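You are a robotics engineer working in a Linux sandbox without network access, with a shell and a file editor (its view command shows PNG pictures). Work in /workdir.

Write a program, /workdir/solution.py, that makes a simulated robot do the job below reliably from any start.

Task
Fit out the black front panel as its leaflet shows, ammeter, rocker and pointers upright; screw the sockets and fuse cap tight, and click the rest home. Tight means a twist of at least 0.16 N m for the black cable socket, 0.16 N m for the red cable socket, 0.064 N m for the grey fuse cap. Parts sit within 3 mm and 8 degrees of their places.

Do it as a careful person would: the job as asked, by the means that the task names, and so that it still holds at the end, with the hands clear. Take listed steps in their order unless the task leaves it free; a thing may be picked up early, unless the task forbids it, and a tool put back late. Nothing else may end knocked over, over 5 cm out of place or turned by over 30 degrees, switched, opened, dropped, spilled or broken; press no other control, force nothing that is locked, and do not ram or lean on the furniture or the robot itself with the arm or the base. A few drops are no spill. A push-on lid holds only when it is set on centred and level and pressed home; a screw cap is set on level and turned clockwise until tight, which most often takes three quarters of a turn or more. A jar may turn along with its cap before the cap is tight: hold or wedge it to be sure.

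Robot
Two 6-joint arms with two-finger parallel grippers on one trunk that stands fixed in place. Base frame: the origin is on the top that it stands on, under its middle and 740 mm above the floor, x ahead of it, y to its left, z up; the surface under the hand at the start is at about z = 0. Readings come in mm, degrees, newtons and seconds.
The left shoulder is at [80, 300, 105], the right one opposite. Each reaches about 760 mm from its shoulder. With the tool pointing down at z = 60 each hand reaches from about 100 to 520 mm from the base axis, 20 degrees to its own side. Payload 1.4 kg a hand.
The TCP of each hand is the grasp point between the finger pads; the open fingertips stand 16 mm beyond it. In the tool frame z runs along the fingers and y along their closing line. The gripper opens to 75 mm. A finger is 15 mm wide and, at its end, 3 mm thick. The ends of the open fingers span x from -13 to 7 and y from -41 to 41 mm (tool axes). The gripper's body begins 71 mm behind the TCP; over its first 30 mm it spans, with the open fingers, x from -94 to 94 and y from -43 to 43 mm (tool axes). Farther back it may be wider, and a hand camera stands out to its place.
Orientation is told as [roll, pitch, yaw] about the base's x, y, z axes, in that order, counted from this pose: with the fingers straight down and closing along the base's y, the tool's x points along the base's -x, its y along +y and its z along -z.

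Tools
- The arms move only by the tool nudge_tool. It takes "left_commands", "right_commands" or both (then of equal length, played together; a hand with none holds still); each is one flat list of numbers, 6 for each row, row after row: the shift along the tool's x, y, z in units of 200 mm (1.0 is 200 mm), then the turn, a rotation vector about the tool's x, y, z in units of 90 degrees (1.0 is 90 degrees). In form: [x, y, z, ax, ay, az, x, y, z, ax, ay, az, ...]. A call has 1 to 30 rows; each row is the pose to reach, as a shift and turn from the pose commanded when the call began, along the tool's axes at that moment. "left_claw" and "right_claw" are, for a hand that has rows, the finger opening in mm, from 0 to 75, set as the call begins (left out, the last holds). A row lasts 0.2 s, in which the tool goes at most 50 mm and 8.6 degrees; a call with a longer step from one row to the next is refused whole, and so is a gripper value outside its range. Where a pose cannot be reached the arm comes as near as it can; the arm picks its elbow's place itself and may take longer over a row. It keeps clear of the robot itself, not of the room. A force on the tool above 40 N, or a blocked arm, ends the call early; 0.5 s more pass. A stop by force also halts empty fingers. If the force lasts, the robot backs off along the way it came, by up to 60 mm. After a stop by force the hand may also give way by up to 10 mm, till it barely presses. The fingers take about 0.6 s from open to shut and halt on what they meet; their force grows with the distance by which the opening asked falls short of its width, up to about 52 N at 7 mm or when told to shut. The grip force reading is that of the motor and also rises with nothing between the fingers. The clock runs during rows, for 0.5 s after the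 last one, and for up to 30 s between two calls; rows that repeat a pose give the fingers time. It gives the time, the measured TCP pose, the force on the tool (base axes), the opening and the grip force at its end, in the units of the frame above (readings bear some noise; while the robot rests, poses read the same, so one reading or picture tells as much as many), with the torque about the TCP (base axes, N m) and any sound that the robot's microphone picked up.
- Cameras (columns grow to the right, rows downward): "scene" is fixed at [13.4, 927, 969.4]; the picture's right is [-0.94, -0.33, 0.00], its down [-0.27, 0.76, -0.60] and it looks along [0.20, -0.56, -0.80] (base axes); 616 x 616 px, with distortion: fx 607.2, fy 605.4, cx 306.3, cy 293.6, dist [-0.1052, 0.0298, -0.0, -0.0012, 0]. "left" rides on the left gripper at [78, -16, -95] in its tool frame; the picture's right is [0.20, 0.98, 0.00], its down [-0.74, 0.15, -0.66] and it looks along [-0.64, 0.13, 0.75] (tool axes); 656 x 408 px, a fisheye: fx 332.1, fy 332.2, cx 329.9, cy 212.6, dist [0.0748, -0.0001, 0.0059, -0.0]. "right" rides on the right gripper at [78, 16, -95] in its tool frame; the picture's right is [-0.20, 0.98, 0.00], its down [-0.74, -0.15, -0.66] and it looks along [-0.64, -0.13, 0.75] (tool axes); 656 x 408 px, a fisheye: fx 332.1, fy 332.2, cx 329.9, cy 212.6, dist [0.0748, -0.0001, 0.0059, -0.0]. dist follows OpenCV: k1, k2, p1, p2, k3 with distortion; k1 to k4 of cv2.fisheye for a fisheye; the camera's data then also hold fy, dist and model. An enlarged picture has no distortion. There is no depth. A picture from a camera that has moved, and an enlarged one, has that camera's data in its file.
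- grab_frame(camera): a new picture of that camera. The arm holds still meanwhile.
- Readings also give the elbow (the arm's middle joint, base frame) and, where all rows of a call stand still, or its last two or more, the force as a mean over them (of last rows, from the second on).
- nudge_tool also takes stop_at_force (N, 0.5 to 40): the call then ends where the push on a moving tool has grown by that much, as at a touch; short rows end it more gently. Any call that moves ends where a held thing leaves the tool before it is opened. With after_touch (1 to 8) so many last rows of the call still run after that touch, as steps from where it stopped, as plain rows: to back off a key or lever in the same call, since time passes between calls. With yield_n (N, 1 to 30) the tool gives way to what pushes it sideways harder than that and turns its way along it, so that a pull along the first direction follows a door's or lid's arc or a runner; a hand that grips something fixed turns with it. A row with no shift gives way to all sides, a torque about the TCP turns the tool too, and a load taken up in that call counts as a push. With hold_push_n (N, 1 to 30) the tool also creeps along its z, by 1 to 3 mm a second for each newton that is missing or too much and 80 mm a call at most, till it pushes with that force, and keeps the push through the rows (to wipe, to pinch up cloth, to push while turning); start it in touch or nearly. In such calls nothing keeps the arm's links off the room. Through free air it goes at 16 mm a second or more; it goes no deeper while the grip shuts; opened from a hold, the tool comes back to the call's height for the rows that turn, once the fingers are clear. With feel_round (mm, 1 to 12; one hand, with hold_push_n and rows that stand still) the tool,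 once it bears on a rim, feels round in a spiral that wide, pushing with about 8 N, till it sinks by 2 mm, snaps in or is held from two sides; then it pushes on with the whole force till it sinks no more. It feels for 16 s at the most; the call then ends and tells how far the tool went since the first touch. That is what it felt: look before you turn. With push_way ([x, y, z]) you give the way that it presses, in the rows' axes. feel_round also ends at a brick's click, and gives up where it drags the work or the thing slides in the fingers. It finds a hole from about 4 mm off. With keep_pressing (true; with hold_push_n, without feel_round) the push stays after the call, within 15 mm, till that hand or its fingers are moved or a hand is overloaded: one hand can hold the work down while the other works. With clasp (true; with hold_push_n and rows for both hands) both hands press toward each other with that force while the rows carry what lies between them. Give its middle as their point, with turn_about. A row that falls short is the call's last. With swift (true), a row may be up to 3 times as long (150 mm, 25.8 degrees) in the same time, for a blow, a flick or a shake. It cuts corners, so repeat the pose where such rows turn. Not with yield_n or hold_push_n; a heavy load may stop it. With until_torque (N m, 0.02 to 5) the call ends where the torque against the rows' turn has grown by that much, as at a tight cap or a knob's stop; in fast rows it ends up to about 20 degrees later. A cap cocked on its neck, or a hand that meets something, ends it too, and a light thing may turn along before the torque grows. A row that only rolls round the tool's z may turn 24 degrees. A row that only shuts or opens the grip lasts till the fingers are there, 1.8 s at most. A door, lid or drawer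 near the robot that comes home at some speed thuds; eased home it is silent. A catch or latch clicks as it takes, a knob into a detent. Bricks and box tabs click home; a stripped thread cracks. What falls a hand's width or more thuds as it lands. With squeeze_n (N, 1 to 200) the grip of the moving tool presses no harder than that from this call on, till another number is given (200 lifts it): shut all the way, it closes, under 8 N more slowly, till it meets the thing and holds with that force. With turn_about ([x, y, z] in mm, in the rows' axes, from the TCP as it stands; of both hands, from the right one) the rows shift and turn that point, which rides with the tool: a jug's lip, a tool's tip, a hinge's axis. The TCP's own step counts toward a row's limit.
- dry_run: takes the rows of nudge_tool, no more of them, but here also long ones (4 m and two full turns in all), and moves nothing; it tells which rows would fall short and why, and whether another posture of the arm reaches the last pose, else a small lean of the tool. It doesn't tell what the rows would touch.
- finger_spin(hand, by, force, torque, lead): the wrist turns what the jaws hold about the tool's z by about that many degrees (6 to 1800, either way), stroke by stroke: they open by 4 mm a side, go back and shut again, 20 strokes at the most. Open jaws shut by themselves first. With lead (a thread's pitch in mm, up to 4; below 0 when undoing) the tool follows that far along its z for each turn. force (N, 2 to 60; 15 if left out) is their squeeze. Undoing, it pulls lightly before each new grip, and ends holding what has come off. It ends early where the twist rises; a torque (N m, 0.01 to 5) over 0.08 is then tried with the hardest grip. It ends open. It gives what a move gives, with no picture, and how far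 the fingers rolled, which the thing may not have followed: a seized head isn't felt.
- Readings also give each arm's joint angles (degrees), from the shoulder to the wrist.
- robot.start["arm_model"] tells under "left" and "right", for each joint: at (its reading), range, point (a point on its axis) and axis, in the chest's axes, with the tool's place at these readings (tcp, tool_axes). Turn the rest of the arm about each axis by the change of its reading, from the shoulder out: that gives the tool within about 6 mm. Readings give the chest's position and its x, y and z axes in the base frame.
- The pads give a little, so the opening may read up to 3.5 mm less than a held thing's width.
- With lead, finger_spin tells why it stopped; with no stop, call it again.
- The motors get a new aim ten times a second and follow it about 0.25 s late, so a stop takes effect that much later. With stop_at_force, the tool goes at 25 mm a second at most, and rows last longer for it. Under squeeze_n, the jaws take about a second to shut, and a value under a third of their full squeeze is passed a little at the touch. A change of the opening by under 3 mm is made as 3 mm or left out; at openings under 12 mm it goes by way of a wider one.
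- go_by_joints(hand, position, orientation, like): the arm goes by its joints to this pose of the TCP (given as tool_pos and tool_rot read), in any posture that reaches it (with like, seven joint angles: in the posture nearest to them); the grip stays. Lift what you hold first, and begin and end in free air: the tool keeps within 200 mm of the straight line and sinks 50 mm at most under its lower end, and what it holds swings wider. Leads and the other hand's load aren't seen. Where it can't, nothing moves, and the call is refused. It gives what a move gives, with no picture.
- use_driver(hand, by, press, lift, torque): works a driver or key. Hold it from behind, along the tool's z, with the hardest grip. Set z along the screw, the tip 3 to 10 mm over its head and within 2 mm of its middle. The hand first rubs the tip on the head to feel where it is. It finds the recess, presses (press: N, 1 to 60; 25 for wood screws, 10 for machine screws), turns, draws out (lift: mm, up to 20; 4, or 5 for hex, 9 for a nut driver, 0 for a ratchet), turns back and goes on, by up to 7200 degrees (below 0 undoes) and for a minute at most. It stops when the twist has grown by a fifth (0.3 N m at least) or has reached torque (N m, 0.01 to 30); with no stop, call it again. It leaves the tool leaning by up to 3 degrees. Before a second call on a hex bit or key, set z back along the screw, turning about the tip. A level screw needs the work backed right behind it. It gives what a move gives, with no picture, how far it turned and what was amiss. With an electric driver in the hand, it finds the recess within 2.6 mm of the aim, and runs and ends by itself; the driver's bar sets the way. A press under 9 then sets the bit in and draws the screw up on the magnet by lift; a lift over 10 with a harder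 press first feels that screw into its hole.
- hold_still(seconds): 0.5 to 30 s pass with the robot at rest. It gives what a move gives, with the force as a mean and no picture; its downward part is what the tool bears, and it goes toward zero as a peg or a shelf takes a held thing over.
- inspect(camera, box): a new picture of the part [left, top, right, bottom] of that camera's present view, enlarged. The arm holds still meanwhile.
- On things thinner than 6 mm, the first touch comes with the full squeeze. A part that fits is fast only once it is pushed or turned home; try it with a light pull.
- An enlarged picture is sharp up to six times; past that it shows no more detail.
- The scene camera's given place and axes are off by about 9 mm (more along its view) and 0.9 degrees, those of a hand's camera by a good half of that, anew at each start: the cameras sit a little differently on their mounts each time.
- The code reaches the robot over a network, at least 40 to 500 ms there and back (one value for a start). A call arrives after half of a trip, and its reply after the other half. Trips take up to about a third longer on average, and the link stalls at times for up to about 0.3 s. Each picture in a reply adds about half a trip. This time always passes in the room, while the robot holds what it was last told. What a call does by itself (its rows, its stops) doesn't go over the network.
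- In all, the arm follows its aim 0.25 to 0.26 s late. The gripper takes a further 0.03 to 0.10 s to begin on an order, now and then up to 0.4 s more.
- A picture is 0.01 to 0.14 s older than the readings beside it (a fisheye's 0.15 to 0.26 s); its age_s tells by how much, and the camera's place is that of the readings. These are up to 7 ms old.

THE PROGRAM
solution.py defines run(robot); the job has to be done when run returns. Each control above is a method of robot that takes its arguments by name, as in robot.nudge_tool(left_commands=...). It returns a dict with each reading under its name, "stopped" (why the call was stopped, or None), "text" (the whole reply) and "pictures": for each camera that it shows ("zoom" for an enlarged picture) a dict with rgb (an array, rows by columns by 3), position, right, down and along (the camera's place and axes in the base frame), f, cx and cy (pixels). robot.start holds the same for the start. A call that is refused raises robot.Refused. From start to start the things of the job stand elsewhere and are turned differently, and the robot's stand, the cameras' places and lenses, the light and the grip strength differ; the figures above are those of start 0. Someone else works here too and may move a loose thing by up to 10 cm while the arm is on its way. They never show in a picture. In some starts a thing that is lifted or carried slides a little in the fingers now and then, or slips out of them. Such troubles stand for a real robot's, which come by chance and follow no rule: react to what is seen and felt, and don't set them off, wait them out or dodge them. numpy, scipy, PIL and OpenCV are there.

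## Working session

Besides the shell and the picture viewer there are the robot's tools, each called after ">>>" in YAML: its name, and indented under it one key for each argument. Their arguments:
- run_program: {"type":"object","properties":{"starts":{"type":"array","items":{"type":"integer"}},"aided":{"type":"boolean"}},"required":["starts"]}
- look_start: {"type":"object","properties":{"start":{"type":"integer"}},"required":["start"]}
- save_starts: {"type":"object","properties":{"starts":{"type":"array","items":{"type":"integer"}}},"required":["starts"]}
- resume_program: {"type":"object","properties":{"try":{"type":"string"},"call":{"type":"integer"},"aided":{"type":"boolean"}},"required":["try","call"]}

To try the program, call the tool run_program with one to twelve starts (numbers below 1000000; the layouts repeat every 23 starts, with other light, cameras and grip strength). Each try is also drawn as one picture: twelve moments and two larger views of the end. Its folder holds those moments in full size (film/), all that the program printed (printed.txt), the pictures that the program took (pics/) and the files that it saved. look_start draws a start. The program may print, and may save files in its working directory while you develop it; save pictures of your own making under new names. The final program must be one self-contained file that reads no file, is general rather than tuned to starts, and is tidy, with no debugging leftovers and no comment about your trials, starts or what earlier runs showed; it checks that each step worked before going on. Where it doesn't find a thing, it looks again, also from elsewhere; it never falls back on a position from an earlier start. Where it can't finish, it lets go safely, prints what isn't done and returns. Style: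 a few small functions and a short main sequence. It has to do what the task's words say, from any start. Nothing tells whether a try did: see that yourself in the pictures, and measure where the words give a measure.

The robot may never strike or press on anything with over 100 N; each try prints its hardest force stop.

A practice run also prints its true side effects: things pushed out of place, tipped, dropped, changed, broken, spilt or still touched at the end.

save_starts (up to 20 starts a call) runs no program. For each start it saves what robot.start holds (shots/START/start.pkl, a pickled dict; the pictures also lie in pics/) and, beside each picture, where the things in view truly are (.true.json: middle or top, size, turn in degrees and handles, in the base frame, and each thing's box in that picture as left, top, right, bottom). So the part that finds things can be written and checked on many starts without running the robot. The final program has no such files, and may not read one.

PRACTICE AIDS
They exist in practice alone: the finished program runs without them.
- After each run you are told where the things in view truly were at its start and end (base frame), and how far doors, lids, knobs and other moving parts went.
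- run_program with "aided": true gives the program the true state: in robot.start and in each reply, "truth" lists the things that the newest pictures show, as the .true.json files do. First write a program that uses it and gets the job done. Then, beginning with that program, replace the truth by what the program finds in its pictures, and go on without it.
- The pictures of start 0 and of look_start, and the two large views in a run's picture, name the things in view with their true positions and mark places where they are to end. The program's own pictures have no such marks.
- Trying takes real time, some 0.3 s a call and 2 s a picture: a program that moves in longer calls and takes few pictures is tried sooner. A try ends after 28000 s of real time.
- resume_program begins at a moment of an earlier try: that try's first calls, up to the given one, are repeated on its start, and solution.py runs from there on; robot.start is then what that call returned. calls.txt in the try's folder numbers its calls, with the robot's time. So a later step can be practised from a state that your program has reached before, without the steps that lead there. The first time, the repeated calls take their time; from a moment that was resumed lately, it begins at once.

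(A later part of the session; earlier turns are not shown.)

View /workdir/tmp/a.png

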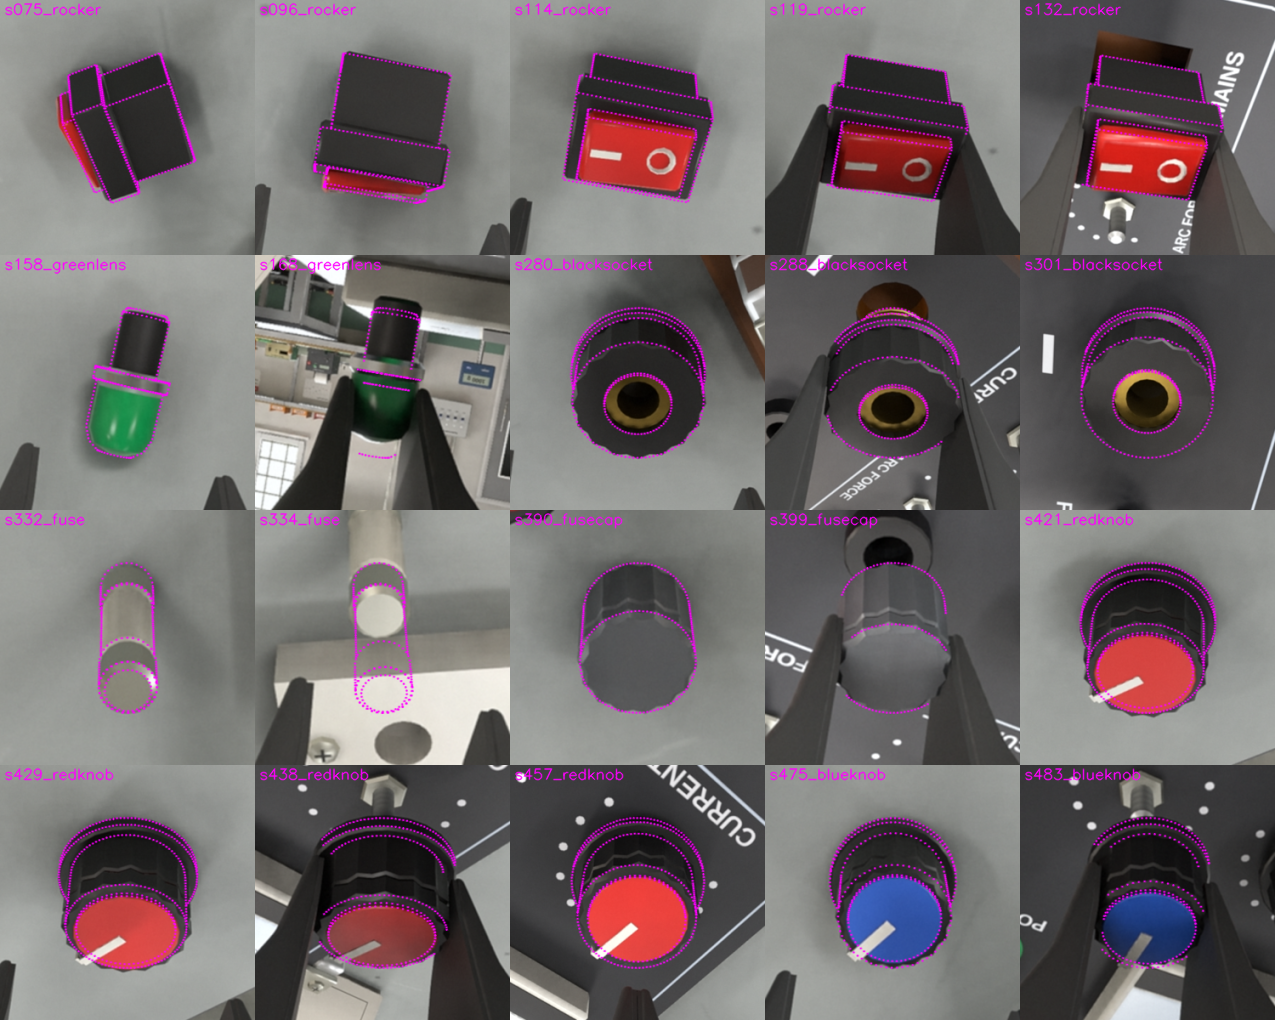

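```bash
cd /workdir/dev; wc -l *.py *.sh; cat build.sh; cat geo.py kin.py
```

```text
  152 arm.py
  129 bench.py
    1 blob.py
   16 e1.py
   19 e2.py
    9 e3.py
   29 e4.py
   25 e5.py
   12 e6.py
   32 e7.py
   13 e8.py
   51 geo.py
  114 job.py
   78 kin.py
   19 kin0.py
   73 lib0.py
   91 match.py
   30 models.py
   12 mont.py
   50 panel.py
   79 parts.py
  190 plan.py
    5 t1.py
   64 t2.py
   18 t3.py
   43 t4.py
   17 t5.py
   52 tail.py
   79 u2.py
   21 util.py
  207 vis.py
    2 blob.sh
    3 build.sh
    3 lg.sh
   19 ls.sh
 1757 total
#!/bin/bash
# build.sh parts... -> solution.py
cd /workdir/dev; for f in "$@"; do cat $f.py; echo; echo; done > ../solution.py
import re
from dataclasses import dataclass

import cv2
import numpy as np
from numpy.linalg import inv, norm
from scipy.ndimage import gaussian_filter1d, grey_opening
from scipy.optimize import least_squares
from scipy.spatial import ConvexHull
from scipy.spatial.transform import Rotation

# ---------------------------------------------------------------- poses (4x4, mm, degrees)


def shift(x=0.0, y=0.0, z=0.0):
    T = np.eye(4)
    T[:3, 3] = x, y, z
    return T


def turn(x=0.0, y=0.0, z=0.0):
    T = np.eye(4)
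    T[:3, :3] = cv2.Rodrigues(np.radians([float(x), y, z]))[0]
    return T


def motion(v):
    return shift(*v[:3]) @ turn(*v[3:])


def upright(x, y, yaw, z=0.0):
    return shift(x, y, z) @ turn(z=yaw)


def six(T):
    """The shift and rotation vector of a pose; the inverse of motion()."""
    return np.r_[T[:3, 3], Rotation.from_matrix(T[:3, :3]).as_rotvec(degrees=True)]


def apply(T, points):
    return np.asarray(points, float) @ T[:3, :3].T + T[:3, 3]


def heading(v):
    return np.degrees(np.arctan2(v[1], v[0]))


def wrap(angle):
    return (angle + 180) % 360 - 180


# ---------------------------------------------------------------- the left arm's kinematics

FOOT = np.array([60.0, 300.0, 105.0])
# Each joint: its offset from the joint before, its axis, its reading in the straight posture.
JOINTS = [(FOOT, (0, 0, -1), 0), ((20, 0, 0), (0, 1, 0), 0), ((0, 0, 264), (0, 1, 0), 90),
          ((245, 0, 60), (0, 1, 0), 0), ((74, 0, 0), (0, 0, 1), 90), ((0, 0, 0), (-1, 0, 0), 0)]
LOWEST, HIGHEST = np.array([-148, -88, 2, -88, 2, -118]), np.array([173, 118, 175, 88, 178, 118])
TOOL = shift(166.3, 0, -44) @ turn(y=90)
DOWN = turn(y=180)


def links(q):
    frames, T = [], np.eye(4)
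    for (offset, axis, straight), angle in zip(JOINTS, q):
        T = T @ shift(*offset) @ turn(*np.multiply(axis, angle - straight))
        frames.append(T)
    return frames


def tool_at(q):
    return links(q)[-1] @ TOOL


def joints_for(T):
    """The joint angles for a tool pose (elbow up); NaN where it is out of reach."""
    wrist = (T @ inv(TOOL))[:3, 3] - FOOT
    swing = heading(wrist)
    wrist, z = apply(turn(z=-swing), [wrist, T[:3, 2]])
    pitch = np.radians(90 + wrap(heading((z[0], -z[2])) - 90))
    out, up = wrist[0] - 20 - 74 * np.cos(pitch), wrist[2] + 74 * np.sin(pitch)
    span = np.hypot(out, up)
    cosine = (span ** 2 + 264 ** 2 - 245 ** 2 - 60 ** 2) / (2 * span * 264)
    if abs(cosine) > 1:
        return np.full(6, np.nan)
    lean = np.arctan2(out, up) - np.arccos(cosine)
    fore = np.arctan2(264 * np.cos(lean) - up, out - 264 * np.sin(lean)) + np.arctan2(60, 245)
    q = np.r_[-swing, np.degrees([lean, fore - lean + np.pi / 2, pitch - fore, np.arccos(-z[1])]), 0]
    q[5] = -heading((inv(tool_at(q)) @ T)[:3, 0])
    return q


def slack_of(q):
    """Degrees to the nearest joint limit."""
    return np.nan_to_num(np.minimum(q - LOWEST, HIGHEST - q).min(), nan=-90)


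def loads(q):
    """The torque of gravity on each joint, in N m."""
    frames = links(q)
    masses = [(mass, apply(T, centre)) for T, mass, centre in zip(
        frames, (0, 1.3, 0.9, 0.46, 0.35, 0.55),
        ((0, 0, 0), (0, 0, 132), (122, 0, 54), (55, 0, 54), (35, 0, 0), (75, 0, 0)))]
    torques = []
    for k, (T, (_, axis, _)) in enumerate(zip(frames, JOINTS)):
        lever = sum(mass * (centre - T[:3, 3]) for mass, centre in masses[k:])
        axis = T[:3, :3] @ axis
        torques.append(0.00981 * (axis[1] * lever[0] - axis[0] * lever[1]))
    return np.array(torques)


def downward(position, yaw, tilt=0.0):
    """A tool pose with the fingers down; tilt leans them away from the camera's side."""
    return shift(*position) @ turn(z=yaw) @ turn(y=-tilt) @ DOWN


def read_tool(reply):
    T = shift(*reply["left_tool_pos"])
    T[:3, :3] = Rotation.from_euler("xyz", reply["left_tool_rot"], degrees=True).as_matrix()
    return T @ DOWN


def read_camera(picture):
    T = shift(*picture["position"])
    axes = np.array([picture["right"], picture["down"], picture["along"]], float).T
    T[:3, :3] = Rotation.from_matrix(axes).as_matrix()
    return T
```

```bash
cd /workdir/dev; cat vis.py models.py parts.py
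```

```text
# ---------------------------------------------------------------- shapes


def circle(diameter, z, x=0.0, y=0.0, n=32):
    a = np.linspace(0, 2 * np.pi, n, endpoint=False)
    return np.c_[x + diameter / 2 * np.cos(a), y + diameter / 2 * np.sin(a), np.full(n, z)]


def oblong(length, width, z, x=0.0, y=0.0):
    return np.array([[x + i * length / 2, y + j * width / 2, z]
                     for i, j in ((1, 1), (-1, 1), (-1, -1), (1, -1))])


def lathe(*rings):
    return np.vstack([circle(*ring) for ring in rings])


def block(length, width, low, high, x=0.0, y=0.0):
    return np.vstack([oblong(length, width, z, x, y) for z in (low, high)])


def trace(a, b, step):
    """Points along the line from a to b, each with the line's direction."""
    n = max(1, round(norm(b - a) / step))
    points = a + np.outer((np.arange(n) + 0.5) / n, b - a)
    return np.c_[points, np.tile((b - a) / norm(b - a), (n, 1))]


class Shape:
    """Coloured convex solids, with outlines and white strokes drawn on faces that look up."""

    def __init__(self, solids, outlines=(), strokes=(), step=1.5):
        self.solids, self.corners = solids, np.vstack([points for _, points in solids])
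        self.middle = (self.corners.min(0) + self.corners.max(0)) / 2
        self.radius = norm(self.corners - self.middle, axis=1).max()
        self.planes, edges = [], []
        for _, points in solids:
            hull = ConvexHull(points)
            self.planes.append(np.unique(hull.equations.round(4), axis=0))
            normal = hull.equations[:, :3]
            for face, k in np.ndindex(*hull.neighbors.shape):
                other = hull.neighbors[face, k]
                bend = normal[face] @ normal[other]
                if other > face and bend < 0.9999:
                    ends = points[np.delete(hull.simplices[face], k)]
                    edges += [[*s, *normal[face], *normal[other], bend < 0.85, 0]
                              for s in trace(*ends, step)]
        sides = [(a, b, 0) for loop in outlines for a, b in zip(loop, np.roll(loop, 1, 0))]
        for a, b, white in sides + [(a, b, 1) for a, b in np.array(strokes, float)]:
            edges += [[*s, 0, 0, 1, 0, 0, 1, 1, white] for s in trace(a, b, step)]
        self.edges = np.array(edges)

    def hits(self, eye, points, margin=0.0):
        """For each solid, the share of the way from eye to each point at which it is met."""
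        found = []
        for planes in self.planes:
            rate = (points - eye) @ planes[:, :3].T + 1e-12
            share = -(planes[:, :3] @ eye + planes[:, 3] - margin) / rate
            enter = np.where(rate < 0, share, 0).max(1)
            found.append(np.where(enter < np.where(rate > 0, share, 9).min(1), enter, np.inf))
        return np.array(found)

    def seen_edges(self, eye):
        e = self.edges
        one, other = (((eye - e[:, :3]) * e[:, k:k + 3]).sum(1) > 0 for k in (6, 9))
        e = e[(one != other) | (one & (e[:, 12] > 0))]
        return e[self.hits(eye, e[:, :3], -0.05).min(0) > 1]


# ---------------------------------------------------------------- pictures


def to_pixels(lens, points):
    """Where points, given in the camera's own axes, appear in its picture."""
    side = norm(points[..., :2], axis=-1, keepdims=True) + 1e-9
    if "dist" in lens:
        angle = np.arctan2(side, points[..., 2:])
        radius = angle * np.polyval([*lens["dist"][3::-1], 1], angle ** 2)
    else:
        radius = side / np.maximum(points[..., 2:], 1e-3)
    focal = lens["f"], lens.get("fy", lens["f"])
    return points[..., :2] / side * radius * focal + (lens["cx"], lens["cy"])


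class View:
    """A picture, the pose of its camera and the (shape, pose) pairs that block its sight."""

    def __init__(self, picture, camera, screens=()):
        self.lens, self.camera, self.screens = picture, camera, list(screens)
        self.rgb = cv2.GaussianBlur(picture["rgb"].astype(np.float32), (0, 0), 0.7)
        self.clear = np.pad(np.ones(np.subtract(self.rgb.shape[:2], 2), np.float32), 1)
        for shape, pose in self.screens:
            self.cover(shape, pose)

    def cover(self, shape, pose):
        """Strikes what a shape hides out of the map of clear pixels."""
        for _, points in shape.solids:
            points = apply(pose, points)
            chords = np.linspace(points[:, None], points[None], 7).reshape(-1, 3)
            hull = cv2.convexHull(np.int32(np.clip(self.pixels(chords), -9999, 9999)))
            cv2.fillConvexPoly(self.clear, hull, 0)
            cv2.polylines(self.clear, [hull], True, 0, int(self.lens["f"] / 60))

    @property
    def table(self):
        """The colour of the table: that of most of the plain, lighter pixels."""
        rgb = self.rgb[::6, ::6][self.clear[::6, ::6] > 0]
        light = rgb.min(1)
        return np.median(rgb[light >= np.percentile(light, 40)], 0)

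    def pixels(self, points):
        return to_pixels(self.lens, apply(inv(self.camera), points))

    def sample(self, pixels, image=None):
        maps = pixels.astype(np.float32)
        return cv2.remap(self.rgb if image is None else image, maps[..., 0], maps[..., 1],
                         cv2.INTER_LINEAR, borderMode=cv2.BORDER_REPLICATE)

    def shows(self, points):
        u = self.pixels(points)
        seen = ((u > 3) & (u < np.array(self.rgb.shape[1::-1]) - 4)).all(1)
        for shape, pose in self.screens:
            back = inv(pose)
            seen &= shape.hits(apply(back, self.camera[:3, 3]), apply(back, points), 1.5).min(0) > 1
        return seen

    def edges(self, shape, pose):
        """Visible edge points of a shape, their pixels, normals and which are white strokes."""
        e = shape.seen_edges((inv(pose) @ self.camera)[:3, 3])
        e = e[self.shows(apply(pose, e[:, :3]))]
        u = self.pixels(apply(pose, e[:, :3]))
        along = self.pixels(apply(pose, e[:, :3] + 0.1 * e[:, 3:6])) - u
        across = along[:, ::-1] * (1, -1) / (norm(along, axis=1, keepdims=True) + 1e-9)
        return e[:, :3], u, across, e[:, 13] > 0

    def scale(self, pose):
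        """Pixels to the millimetre at a pose."""
        return self.lens["f"] / norm(pose[:3, 3] - self.camera[:3, 3])


def match_edges(view, shape, pose, reach):
    """Looks across each visible edge, up to reach mm, for where the picture has it."""
    points, u, across, white = view.edges(shape, pose)
    if len(points) < 8:
        return None
    scale = view.scale(pose)
    span = max(reach * scale, 2.0)
    steps = np.arange(-int(2 * span + 3 * scale) - 8, int(2 * span + 3 * scale) + 9) / 2
    profile = np.sqrt(view.sample(u[:, None] + steps[:, None] * across[:, None]) + 10)
    blur = 2 * max(0.8, span / 10)
    strength = norm(gaussian_filter1d(profile, blur, 1, order=1), axis=2) * blur
    line = gaussian_filter1d(profile.min(2), 2 * max(0.6, 0.4 * scale), 1)
    line -= grey_opening(line, size=(1, int(2 * max(6, 3.5 * scale)) | 1))
    strength[white] = line[white] / 2
    left, peak, right = strength[:, :-2], strength[:, 1:-1], strength[:, 2:]
    steps = steps[1:-1]
    peaks = peak * ((peak >= left) & (peak > right) & (abs(steps) <= span))
    best = np.arange(len(u)), (np.sqrt(peaks) * np.exp(-(steps / span) ** 2)).argmax(1)
    bulge = (right - left)[best] / np.maximum(2 * peak - left - right, 1e-6)[best]
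    offset = steps[best[1]] + np.clip(bulge, -1, 1) / 4
    weight = peaks[best] ** 2 / (peaks[best] ** 2 + 0.25 ** 2)
    return points, across, (u * across).sum(1) + offset, weight, max(span / 4, 0.5)


def align(view, shape, start, slack, tries=1500):
    """The pose near start whose white strokes best cover the picture's, by a narrowing search."""
    rng, size = np.random.default_rng(0), view.scale(start)
    grey = np.sqrt(view.rgb.min(2) + 10)
    ground = cv2.morphologyEx(grey, cv2.MORPH_OPEN, np.ones((int(max(6, 4 * size)) | 1,) * 2))
    marks = (grey - ground > 1) & (ground < 0.85 * np.percentile(grey, 95))
    gap = cv2.distanceTransform((~marks).astype(np.uint8), cv2.DIST_L2, 3) / size
    eye = (inv(start) @ view.camera)[:3, 3]
    for width in (1, 0.5, 0.3, 0.2, 0.12, 0.07, 0.04):
        points, u, _, white = view.edges(shape, start)
        if white.sum() < 8:
            break
        slopes = np.array([view.pixels(apply(start @ motion(probe), points[white])) - u[white]
                           for probe in np.eye(6) * 0.01]) / 0.01
        moves = rng.normal(size=(tries, 6)) * slack * width
        moves[0] = 0
        far = view.sample(u[white] + np.tensordot(moves, slopes, 1), gap)
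        start = start @ motion(moves[np.minimum(far, 1 + 5 * width).mean(1).argmin()])
    return start


def fit(view, shape, start, slack, axes=np.eye(4), reaches=(2, 1.3, 0.8, 0.5, 0.4)):
    """Lays a shape onto a picture's edges, near start (slack: six spreads along and about axes).

    Returns its pose and the share of its visible edges that the picture bears out."""
    pivot = shift(*apply(start, shape.middle) - axes[:3, 3]) @ axes
    x, support, local = np.zeros(6), 0.0, inv(pivot) @ start
    for reach in reaches:
        matches = match_edges(view, shape, pivot @ motion(x) @ local, reach)
        if matches is None:
            return start, 0.0
        points, across, aim, weight, spread = matches
        errors = np.array([(view.pixels(apply(pivot @ motion(x + probe) @ local, points))
                            * across).sum(1) - aim for probe in np.eye(7, 6, -1) * 0.01]) / spread
        error, slope = errors[0], (errors[1:] - errors[0]).T / 0.01
        prior, change = np.diag(10 / np.square(slack)), np.zeros(6)
        for _ in range(6):
            trust = weight / (1 + (error + slope @ change) ** 2)
            change = -np.linalg.solve((slope.T * trust) @ slope + prior,
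                                      (slope.T * trust) @ error + prior @ x)
        x += change
        support = np.mean(weight * (abs(error + slope @ change) < 2))
    return pivot @ motion(x) @ local, support
PANEL_TOP = 50.0


def panel_shape():
    dots = [(-2 + r * np.cos(a), y + r * np.sin(a)) for y, r in ((54, 22), (-4, 18))
            for a in np.radians(np.arange(-120, 121, 24))] + [(-103, 60), (-103, -60)]
    strokes = [((x - i, y - j, 0), (x + i, y + j, 0)) for x, y in dots
               for i, j in ((0.1, 0), (0, 0.1))]
    strokes += [((x, -82, 0), (x, 82, 0)) for x in (108.7, -34.8)]
    strokes += [((-28, y, 0), (102, y, 0)) for y in (88.8, -88.8)]
    outlines = [circle(20.3, 0, 72, y, 16) for y in (-22, -64)]
    return Shape([("dark", block(230, 190, -20, 0))], outlines, strokes, step=4)


def finger_shape(side):
    sections = [(16, -4.5, 7, 0, 3), (-10, -27.5, 7.3, 0.5, 7), (-33, -45, 9, 1, 11),
                (-60, -93, 11, 0, 25), (-80, -94, 11, 0, 27)]
    rings = [[(x, side * y, z) for x in s[:2] for y in s[2:]] for z, *s in sections]
    return Shape([("dark", np.array(a + b, float)) for a, b in zip(rings, rings[1:])])


PANEL = panel_shape()
# The panel's base, its clamps and the rack beside it, in the panel's frame.
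FIXTURE = Shape([(None, points) for points in (
    block(230, 190, -20, 0), block(262, 231, -50, -40), block(141, 37, -50, -36, y=-170),
    *(block(21, 22, -40, 5, x, y) for x in (-95, 95) for y in (-101, 101)))], step=50)
# The left arm's foot and the trunk, in the base frame.
STAND = Shape([(None, block(74, 204, 0, 20, 60, 300)), (None, lathe((70, 0), (70, 130)) + FOOT * (1, 1, 0)),
               (None, lathe((120, 0), (120, 400)))], step=50)
FINGERS = {side: finger_shape(side) for side in (1, -1)}
# ---------------------------------------------------------------- the parts


@dataclass(eq=False)
class Part:
    """A part's own frame has its origin under its middle, z up and x to the panel's top."""

    name: str
    shape: Shape
    seat: tuple          # its origin in the panel's frame when it is home
    travel: float        # how far it goes in from the first touch
    grip: float          # the height at which the pads take it
    widths: tuple        # across its y and x there; one width if it is round
    rests: tuple         # the tilts in which it lies still, the usual ones first
    usual: int = 1       # how many of those are usual
    mark: tuple = ()     # points that are light and points that are darker when it is upright
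    lean: int = 15       # the most that the tool may lean from its axis to fit it
    dip: float = 9.0     # how far it is tilted to find its hole
    cup: bool = False    # it goes over its seat, not into it
    twist: float = 0.0   # N m, if it is screwed in

    def middle(self, pose):
        return apply(pose, self.shape.middle)

    def resting(self, x, y, yaw, tilt):
        T = upright(0, 0, yaw) @ turn(*tilt) @ shift(*-self.shape.middle)
        return shift(x, y, -apply(T, self.shape.corners)[:, 2].min()) @ T

    def lies(self, x, y, rests):
        """The poses in which it may lie at a place, as far as they look different."""
        for tilt in rests:
            symmetry = 360 if 0 < max(tilt) < 180 else 90 * len(set(self.widths)) * (len(self.widths) - 1)
            for yaw in range(0, symmetry or 1, 15):
                yield self.resting(x, y, yaw, tilt)


def stroke(x0, x1, ys, z):
    return [(x, y, z) for x in np.linspace(x0, x1, 6) for y in ys]


def lens(colour, y):
    shape = Shape([("dark", lathe((8.4, 0), (10, 1), (10, 13))), (None, lathe((16, 13), (16, 15.4))),
                   (colour, lathe((14.4, 15.4), (14.4, 25.5), (12, 28.4), (7.6, 30)))], step=0.8)
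    return Part(f"{colour} lens", shape, (72, y, -13), 13, 22, (16,), ((0, 95), (0, 0), (0, 180)), lean=65, dip=12)


def knob(colour, size, y):
    body, top = 0.83 * size, 0.68 * size
    shape = Shape([("dark", lathe((size, 0), (size, 2.5))), ("dark", lathe((body, 2.5), (body, 19.5))),
                   (colour, lathe((top, 19.5), (top, 20.4)))], step=1)
    mark = stroke(3, top / 2 - 1.5, [0], 21), stroke(3, top / 2 - 1.5, (-2.2, 2.2), 20.5)
    return Part(f"{colour} knob", shape, (-2, y, 3), 12, 11, (body,), ((0, 0), (0, 99), (0, 180)), mark=mark, cup=True)


def socket(name, colour, y):
    shape = Shape([("yellow", lathe((22, 0), (22, 15))), (colour, lathe((36, 15), (36, 18))),
                   (colour, lathe((33.3, 18), (33.3, 32))), ("yellow", lathe((17, 32), (17, 33)))], step=1)
    return Part(name, shape, (-75, y, -15), 15, 24, (33.3,), ((0, 0), (0, 65), (0, 95), (0, 180)), lean=0, twist=0.16)


METER = Shape([("dark", block(44, 44, 0, 22)),
               ("pale", np.vstack([block(49, 49, 22, 34.6), block(52, 49, 23, 33.1), block(49, 52, 23, 33.1)]))],
              [oblong(45.5, 46, 34.8, -0.3), oblong(10, 46, 34.8, -18)])
ROCKER = Shape([("dark", block(27, 19, 0, 19)), ("dark", block(32, 24, 19, 28)),
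                ("red", block(25.5, 17.2, 28, 32))], step=1)
FUSE = Shape([("metal", lathe((8, 0), (10, 1), (10, 9))), ("pale", lathe((9.5, 9), (9.5, 29))),
              ("metal", lathe((10, 29), (10, 37))), (None, lathe((10, 37), (8, 38)))], step=0.8)
CAP = Shape([("dark", lathe((21.5, 0), (21.5, 20)))], step=0.8)

PARTS = [  # in the leaflet's order
    Part("ammeter", METER, (68, 45, -22), 22, 28, (52, 52), ((0, 0), (0, 81), (0, 180)),
         mark=(stroke(15, 21, (-18, 0, 18), 35), stroke(-21, -15, (-18, 0, 18), 35)), dip=7),
    Part("rocker", ROCKER, (2, -62, -19), 19, 24.5, (24, 32), ((0, 0), (82, 0), (0, 82), (0, 180)), 2,
         mark=(stroke(-7.5, -4.5, (-3.2, 3.2), 32), stroke(4.5, 7.5, (-3.2, 3.2), 32))),
    lens("green", -22), lens("yellow", -64),
    socket("black socket", "dark", 60), socket("red socket", "red", -60),
    Part("fuse", FUSE, (-75, 0, -22), 30, 31, (10,), ((0, 0), (0, 90)), lean=60, dip=12),
    Part("fuse cap", CAP, (-75, 0, 4), 8, 12, (21.5,), ((0, 0), (0, 90)), lean=0, cup=True, twist=0.064),
    knob("red", 36, 54), knob("blue", 28, -4)]
```

```bash
cd /workdir/dev; cat match.py arm.py
```

```text
# ---------------------------------------------------------------- recognising parts

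HUES = {"red": 2, "yellow": 46, "green": 138, "blue": 224}


def ramp(value, zero, one):
    return np.clip((value - zero) / (one - zero), 0, 1)


def colour_maps(rgb):
    """How well each pixel, given relative to the table's colour, suits each colour's name."""
    red, green, blue = np.moveaxis(rgb, -1, 0)
    hue, top = heading((2 * red - green - blue, 1.732 * (green - blue))), rgb.max(-1)
    vivid = ramp((top - rgb.min(-1)) / (top + 0.15), 0.14, 0.3)
    maps = {name: vivid * ramp(abs(wrap(hue - own)), 32, 16) for name, own in HUES.items()}
    maps["dark"] = (1 - vivid) * ramp(top, 0.72, 0.5)
    maps["pale"] = 1 - vivid - maps["dark"]
    maps["metal"] = (1 - vivid) * ramp(top, 0.95, 0.82) * ramp(top, 0.2, 0.35)
    maps["round"] = maps["pale"] * ramp(top, 1.3, 1.15)
    return maps


def edge_maps(image, faint):
    """Two maps that hold each edge's direction, and its strength up to one."""
    dx, dy = (cv2.Sobel(image, -1, *order, scale=1 / 8) for order in ((1, 0), (0, 1)))
    power = (dx * dx + dy * dy).sum(2) + faint ** 2
    return (dx * dx - dy * dy).sum(2) / power, (2 * dx * dy).sum(2) / power


class Patch:
    """The piece of a view round a point, set square to the line of sight."""

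    def __init__(self, view, point, radius):
        self.view, self.eye, sight = view, view.camera[:3, 3], point - view.camera[:3, 3]
        side = np.cross(view.camera[:3, 1], sight)
        self.axes = np.array([a / norm(a) for a in (side, np.cross(sight, side), sight)])
        self.fine = np.clip(0.8 * view.scale(shift(*point)), 0.8, 1.6)
        self.focal, self.half = self.fine * norm(sight), int(radius * self.fine)
        steps = np.arange(-2 * self.half, 2 * self.half + 1) / (2 * self.fine)
        pixels = view.pixels(point + np.dstack(np.meshgrid(steps, steps)) @ self.axes[:2])
        self.rgb = cv2.pyrDown(view.sample(pixels))
        self.clear = view.sample(pixels[::2, ::2], view.clear)
        lit = self.rgb[self.clear > 0.5] / view.table
        lit = np.clip(np.percentile(lit.min(1), 65), 0.6, 1.5) if len(lit) else 1
        self.rgb /= np.float32(view.table * lit)
        self.colours = colour_maps(self.rgb)
        self.edges = edge_maps(np.sqrt(self.rgb + 0.05), 0.022)

    def pixels(self, points):
        local = (points - self.eye) @ self.axes.T
        return local[..., :2] / local[..., 2:] * self.focal + self.half

    def paint(self, shape, pose):
        """A small picture of a shape, as one mask for each colour, and that picture's corner."""
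        u, level = self.pixels(apply(pose, shape.corners)), apply(inv(pose), self.eye)[2]
        corner = np.floor(u.min(0) - 4 * self.fine)
        size = np.ceil(u.max(0) + 4 * self.fine - corner).astype(int)
        names = list(dict.fromkeys(colour for colour, _ in shape.solids))
        label = np.zeros(size[::-1] * 3, np.uint8)
        for colour, points in sorted(shape.solids, key=lambda s: -abs(s[1][:, 2].mean() - level)):
            hull = np.int32(16 * (3 * (self.pixels(apply(pose, points)) - corner) + 1))
            cv2.fillConvexPoly(label, cv2.convexHull(hull), 1 + names.index(colour), shift=4)
        return {name: cv2.resize(np.float32(label == k), size, interpolation=cv2.INTER_AREA)
                for k, name in enumerate(["round", *names])}, corner

    def match(self, shape, pose, axes, reach=25):
        """How well a shape suits the patch, and its best pose, slid along two given axes."""
        masks, corner = self.paint(shape, pose)
        if max(masks["round"].shape) > len(self.rgb):
            return 0.0, pose

        def total(image, mask):
            return cv2.matchTemplate(np.float32(image * self.clear), mask, cv2.TM_CCORR)

        def mean(found, mask, unseen):
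            spare = 0.1 * mask.sum() + 12 * self.fine
            return (found + unseen * spare) / (total(1, mask) + spare)

        drawn = edge_maps(cv2.GaussianBlur(np.dstack(list(masks.values())), (0, 0), 0.6), 0.25)
        outline = mean(sum(map(total, self.edges, drawn)), np.hypot(*drawn), 0)
        rim = cv2.dilate(1 - masks["round"], np.ones((int(7 * self.fine) | 1,) * 2))
        masks["round"] *= rim
        colours = [mean(total(self.colours[name], mask), mask, 0.6)
                   for name, mask in masks.items() if name]
        score = outline * (np.mean(colours, 0) + np.min(colours, 0)) / 2
        rows, columns = np.indices(score.shape)
        near = np.hypot(columns - corner[0], rows - corner[1]) < reach * self.fine
        _, best, _, place = cv2.minMaxLoc(score * near)
        middle = apply(pose, shape.middle)
        slope = self.pixels(middle + axes) - self.pixels(middle)
        return best, shift(*np.linalg.solve(slope.T, place - corner) @ axes) @ pose
# ---------------------------------------------------------------- the arm

# What the readings miss: joint offsets (6), sag (4), the camera's seat (6), the foot's seat (3).
USUAL_ERRORS = np.r_[np.zeros(6), 0.04, 0.04, 0.55, 0.4, np.zeros(9)]
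ERROR_SPREADS = np.r_[0.01, 0.5, 0.5, 3, 3, 3, 0.04, 0.04, 0.25, 0.25,
                      6, 6, 6, 0.3, 0.3, 0.3, 2, 0.3, 0.3]
CRUISE = 140


def bend(q, errors):
    return errors[:6] + np.r_[0, errors[6:10], 0] * loads(q)


def footing(errors):
    return motion([0, 0, *errors[16:], 0])


def true_tool(read, errors):
    q = joints_for(read)
    return footing(errors) @ tool_at(q + bend(q, errors))


def line(a, b, step=45.0, angle=7.5):
    """Poses from a (left out) straight to b."""
    v = six(inv(a) @ b)
    n = int(max(norm(v[:3]) / step, norm(v[3:]) / angle)) + 1
    return [a @ motion(v * k / n) for k in range(1, n + 1)]


def raised(T):
    """The joint angles of a pose at cruising height, over T or as near as the arm gets."""
    up = shift(z=max(CRUISE - T[2, 3], 0)) @ T
    out = np.r_[T[:2, 3] - FOOT[:2], 0]
    for share in np.linspace(0, 1, 11):
        q = joints_for(shift(*out * share * (300 / norm(out) - 1)) @ up)
        if 30 < q[2] < 150 and (norm(out) > 200 or share > 0.35):
            break
    return np.clip(q, LOWEST + 5, HIGHEST - 5)


def route(a, b):
    """Poses from a up to cruising height, across and down to b."""
    start, end = raised(a), raised(b)
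    stops = [a, *map(tool_at, np.linspace(start, end, int(abs(end - start).max() / 5) + 2)), b]
    return [T for pair in zip(stops, stops[1:]) for T in line(*pair)]


def gaze(target, distance, lean=0, side=0, spin=0):
    """A tool pose with the target in the camera's clear view, nearer or leaning more if need be."""
    for nearer, more in np.ndindex(12, 8):
        T = shift(*target) @ turn(z=heading(target - FOOT)) @ turn(y=-lean - 3 * more)
        aim = (78, -16, -95) + max(distance - 12 * nearer, 170) * np.array([-0.4, 0.1, 0.91])
        T = T @ turn(x=side) @ turn(z=spin) @ DOWN @ shift(*-aim)
        if slack_of(joints_for(T)) > 5 and joints_for(T)[1] > -48:
            return T
    return tool_at(raised(downward(target, heading(target - FOOT))))


class Arm:
    """The left arm, addressed by where its fingers truly are."""

    def __init__(self, robot):
        self.robot, self.errors, self.sightings, self.snaps = robot, USUAL_ERRORS, [], 0
        self.lens = robot.start["pictures"]["left"]
        self.mount = inv(read_tool(robot.start)) @ read_camera(self.lens)
        self.heed(robot.start)

    def heed(self, reply):
        self.reply, self.width = reply, reply["left_width"]
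        self.read = self.sent = read_tool(reply)
        self.snaps += len(re.findall("heard:.*(?:snap|click)", reply["text"]))
        return reply

    @property
    def pose(self):
        return true_tool(self.read, self.errors)

    @property
    def aim(self):
        """Where the tool would be if nothing held it up."""
        return true_tool(self.sent, self.errors)

    @property
    def camera(self):
        return self.pose @ self.mount @ motion(self.errors[10:16])

    def rows(self, poses):
        joints = [joints_for(inv(footing(self.errors)) @ T) for T in poses]
        joints = [np.clip(q - bend(q, self.errors), LOWEST + 1, HIGHEST - 1) for q in joints]
        moves = [six(inv(self.sent) @ tool_at(q)) for q in joints if np.isfinite(q).all()]
        return np.ravel(np.array(moves) / (200, 200, 200, 90, 90, 90)).tolist()

    def follow(self, poses, touching=False, **options):
        """Runs through poses. In touch the soft arm lags behind its aim, which is then kept."""
        for k in range(0, len(poses), 30):
            rows, before = self.rows(poses[k:k + 30]), self.sent
            if self.heed(self.robot.nudge_tool(left_commands=rows, **options))["stopped"]:
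                break
            if touching:
                self.sent = before @ motion(np.multiply(rows[-6:], (200, 200, 200, 90, 90, 90)))

    def slide(self, *stops, step=5, **options):
        """Goes slowly through poses, in touch with something."""
        poses = [T for a, b in zip([self.aim, *stops], stops) for T in line(a, b, step, 3)]
        self.follow(poses + poses[-1:], touching=True, **options)

    def grip(self, opening, **options):
        self.follow([self.aim] * 3, touching=True, left_claw=float(min(opening, 75)), **options)

    def move(self, goal, within=np.inf, **options):
        """Goes straight to a pose, then trims what the soft joints leave over."""
        for _ in range(3):
            self.follow(line(self.aim, goal, 25) + [goal], **options)
            if self.reply["stopped"] or norm(self.pose[:3, 3] - goal[:3, 3]) < within:
                break

    def travel(self, goal, **options):
        self.follow(route(self.aim, goal) + [goal], **options)

    def can_reach(self, *poses):
        """Asks the robot about poses near its own body, which it would stop short of."""
        if all(norm(T[:2, 3] - FOOT[:2]) > 230 and norm(T[:2, 3]) > 260 for T in poses):
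            return True
        return "fall short" not in self.robot.dry_run(left_commands=self.rows(poses))["text"]

    def look(self, target=None, radius=45):
        """The hand camera's whole view, or an enlarged one of a ball round the target."""
        if target is None:
            picture = self.robot.grab_frame(camera="left")["pictures"]["left"]
        else:
            point, size = apply(inv(self.camera), target), np.array(self.lens["rgb"].shape[1::-1])
            half = np.clip(self.lens["f"] * radius / norm(point), 55, 200)
            middle = np.clip(to_pixels(self.lens, point), half, size - half)
            box = [int(v) for v in (*(middle - half), *(middle + half))]
            picture = self.robot.inspect(camera="left", box=box)["pictures"]["zoom"]
        fingers = [(FINGERS[side], self.pose @ shift(y=side * self.width / 2)) for side in FINGERS]
        return View(picture, self.camera, fingers)

    def calibrate(self, panel):
        """Fits the arm's errors to all sightings of the panel and returns the panel's pose."""
        def misfit(x):
            errors, back = x[3:], inv(upright(*x[:3], PANEL_TOP))
            mount = self.mount @ motion(errors[10:16])
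            gaps = [six(inv(seen) @ back @ true_tool(read, errors) @ mount)
                    for read, seen in self.sightings]
            return np.r_[np.ravel(np.array(gaps) / (0.6, 0.6, 0.5, 0.15, 0.15, 0.15)),
                         (errors - USUAL_ERRORS) / ERROR_SPREADS]

        start = np.r_[panel[:2, 3], heading(panel[:, 0]), self.errors]
        x = least_squares(misfit, start, loss="soft_l1", ftol=1e-4).x
        self.errors = x[3:]
        return upright(*x[:3], PANEL_TOP)
```

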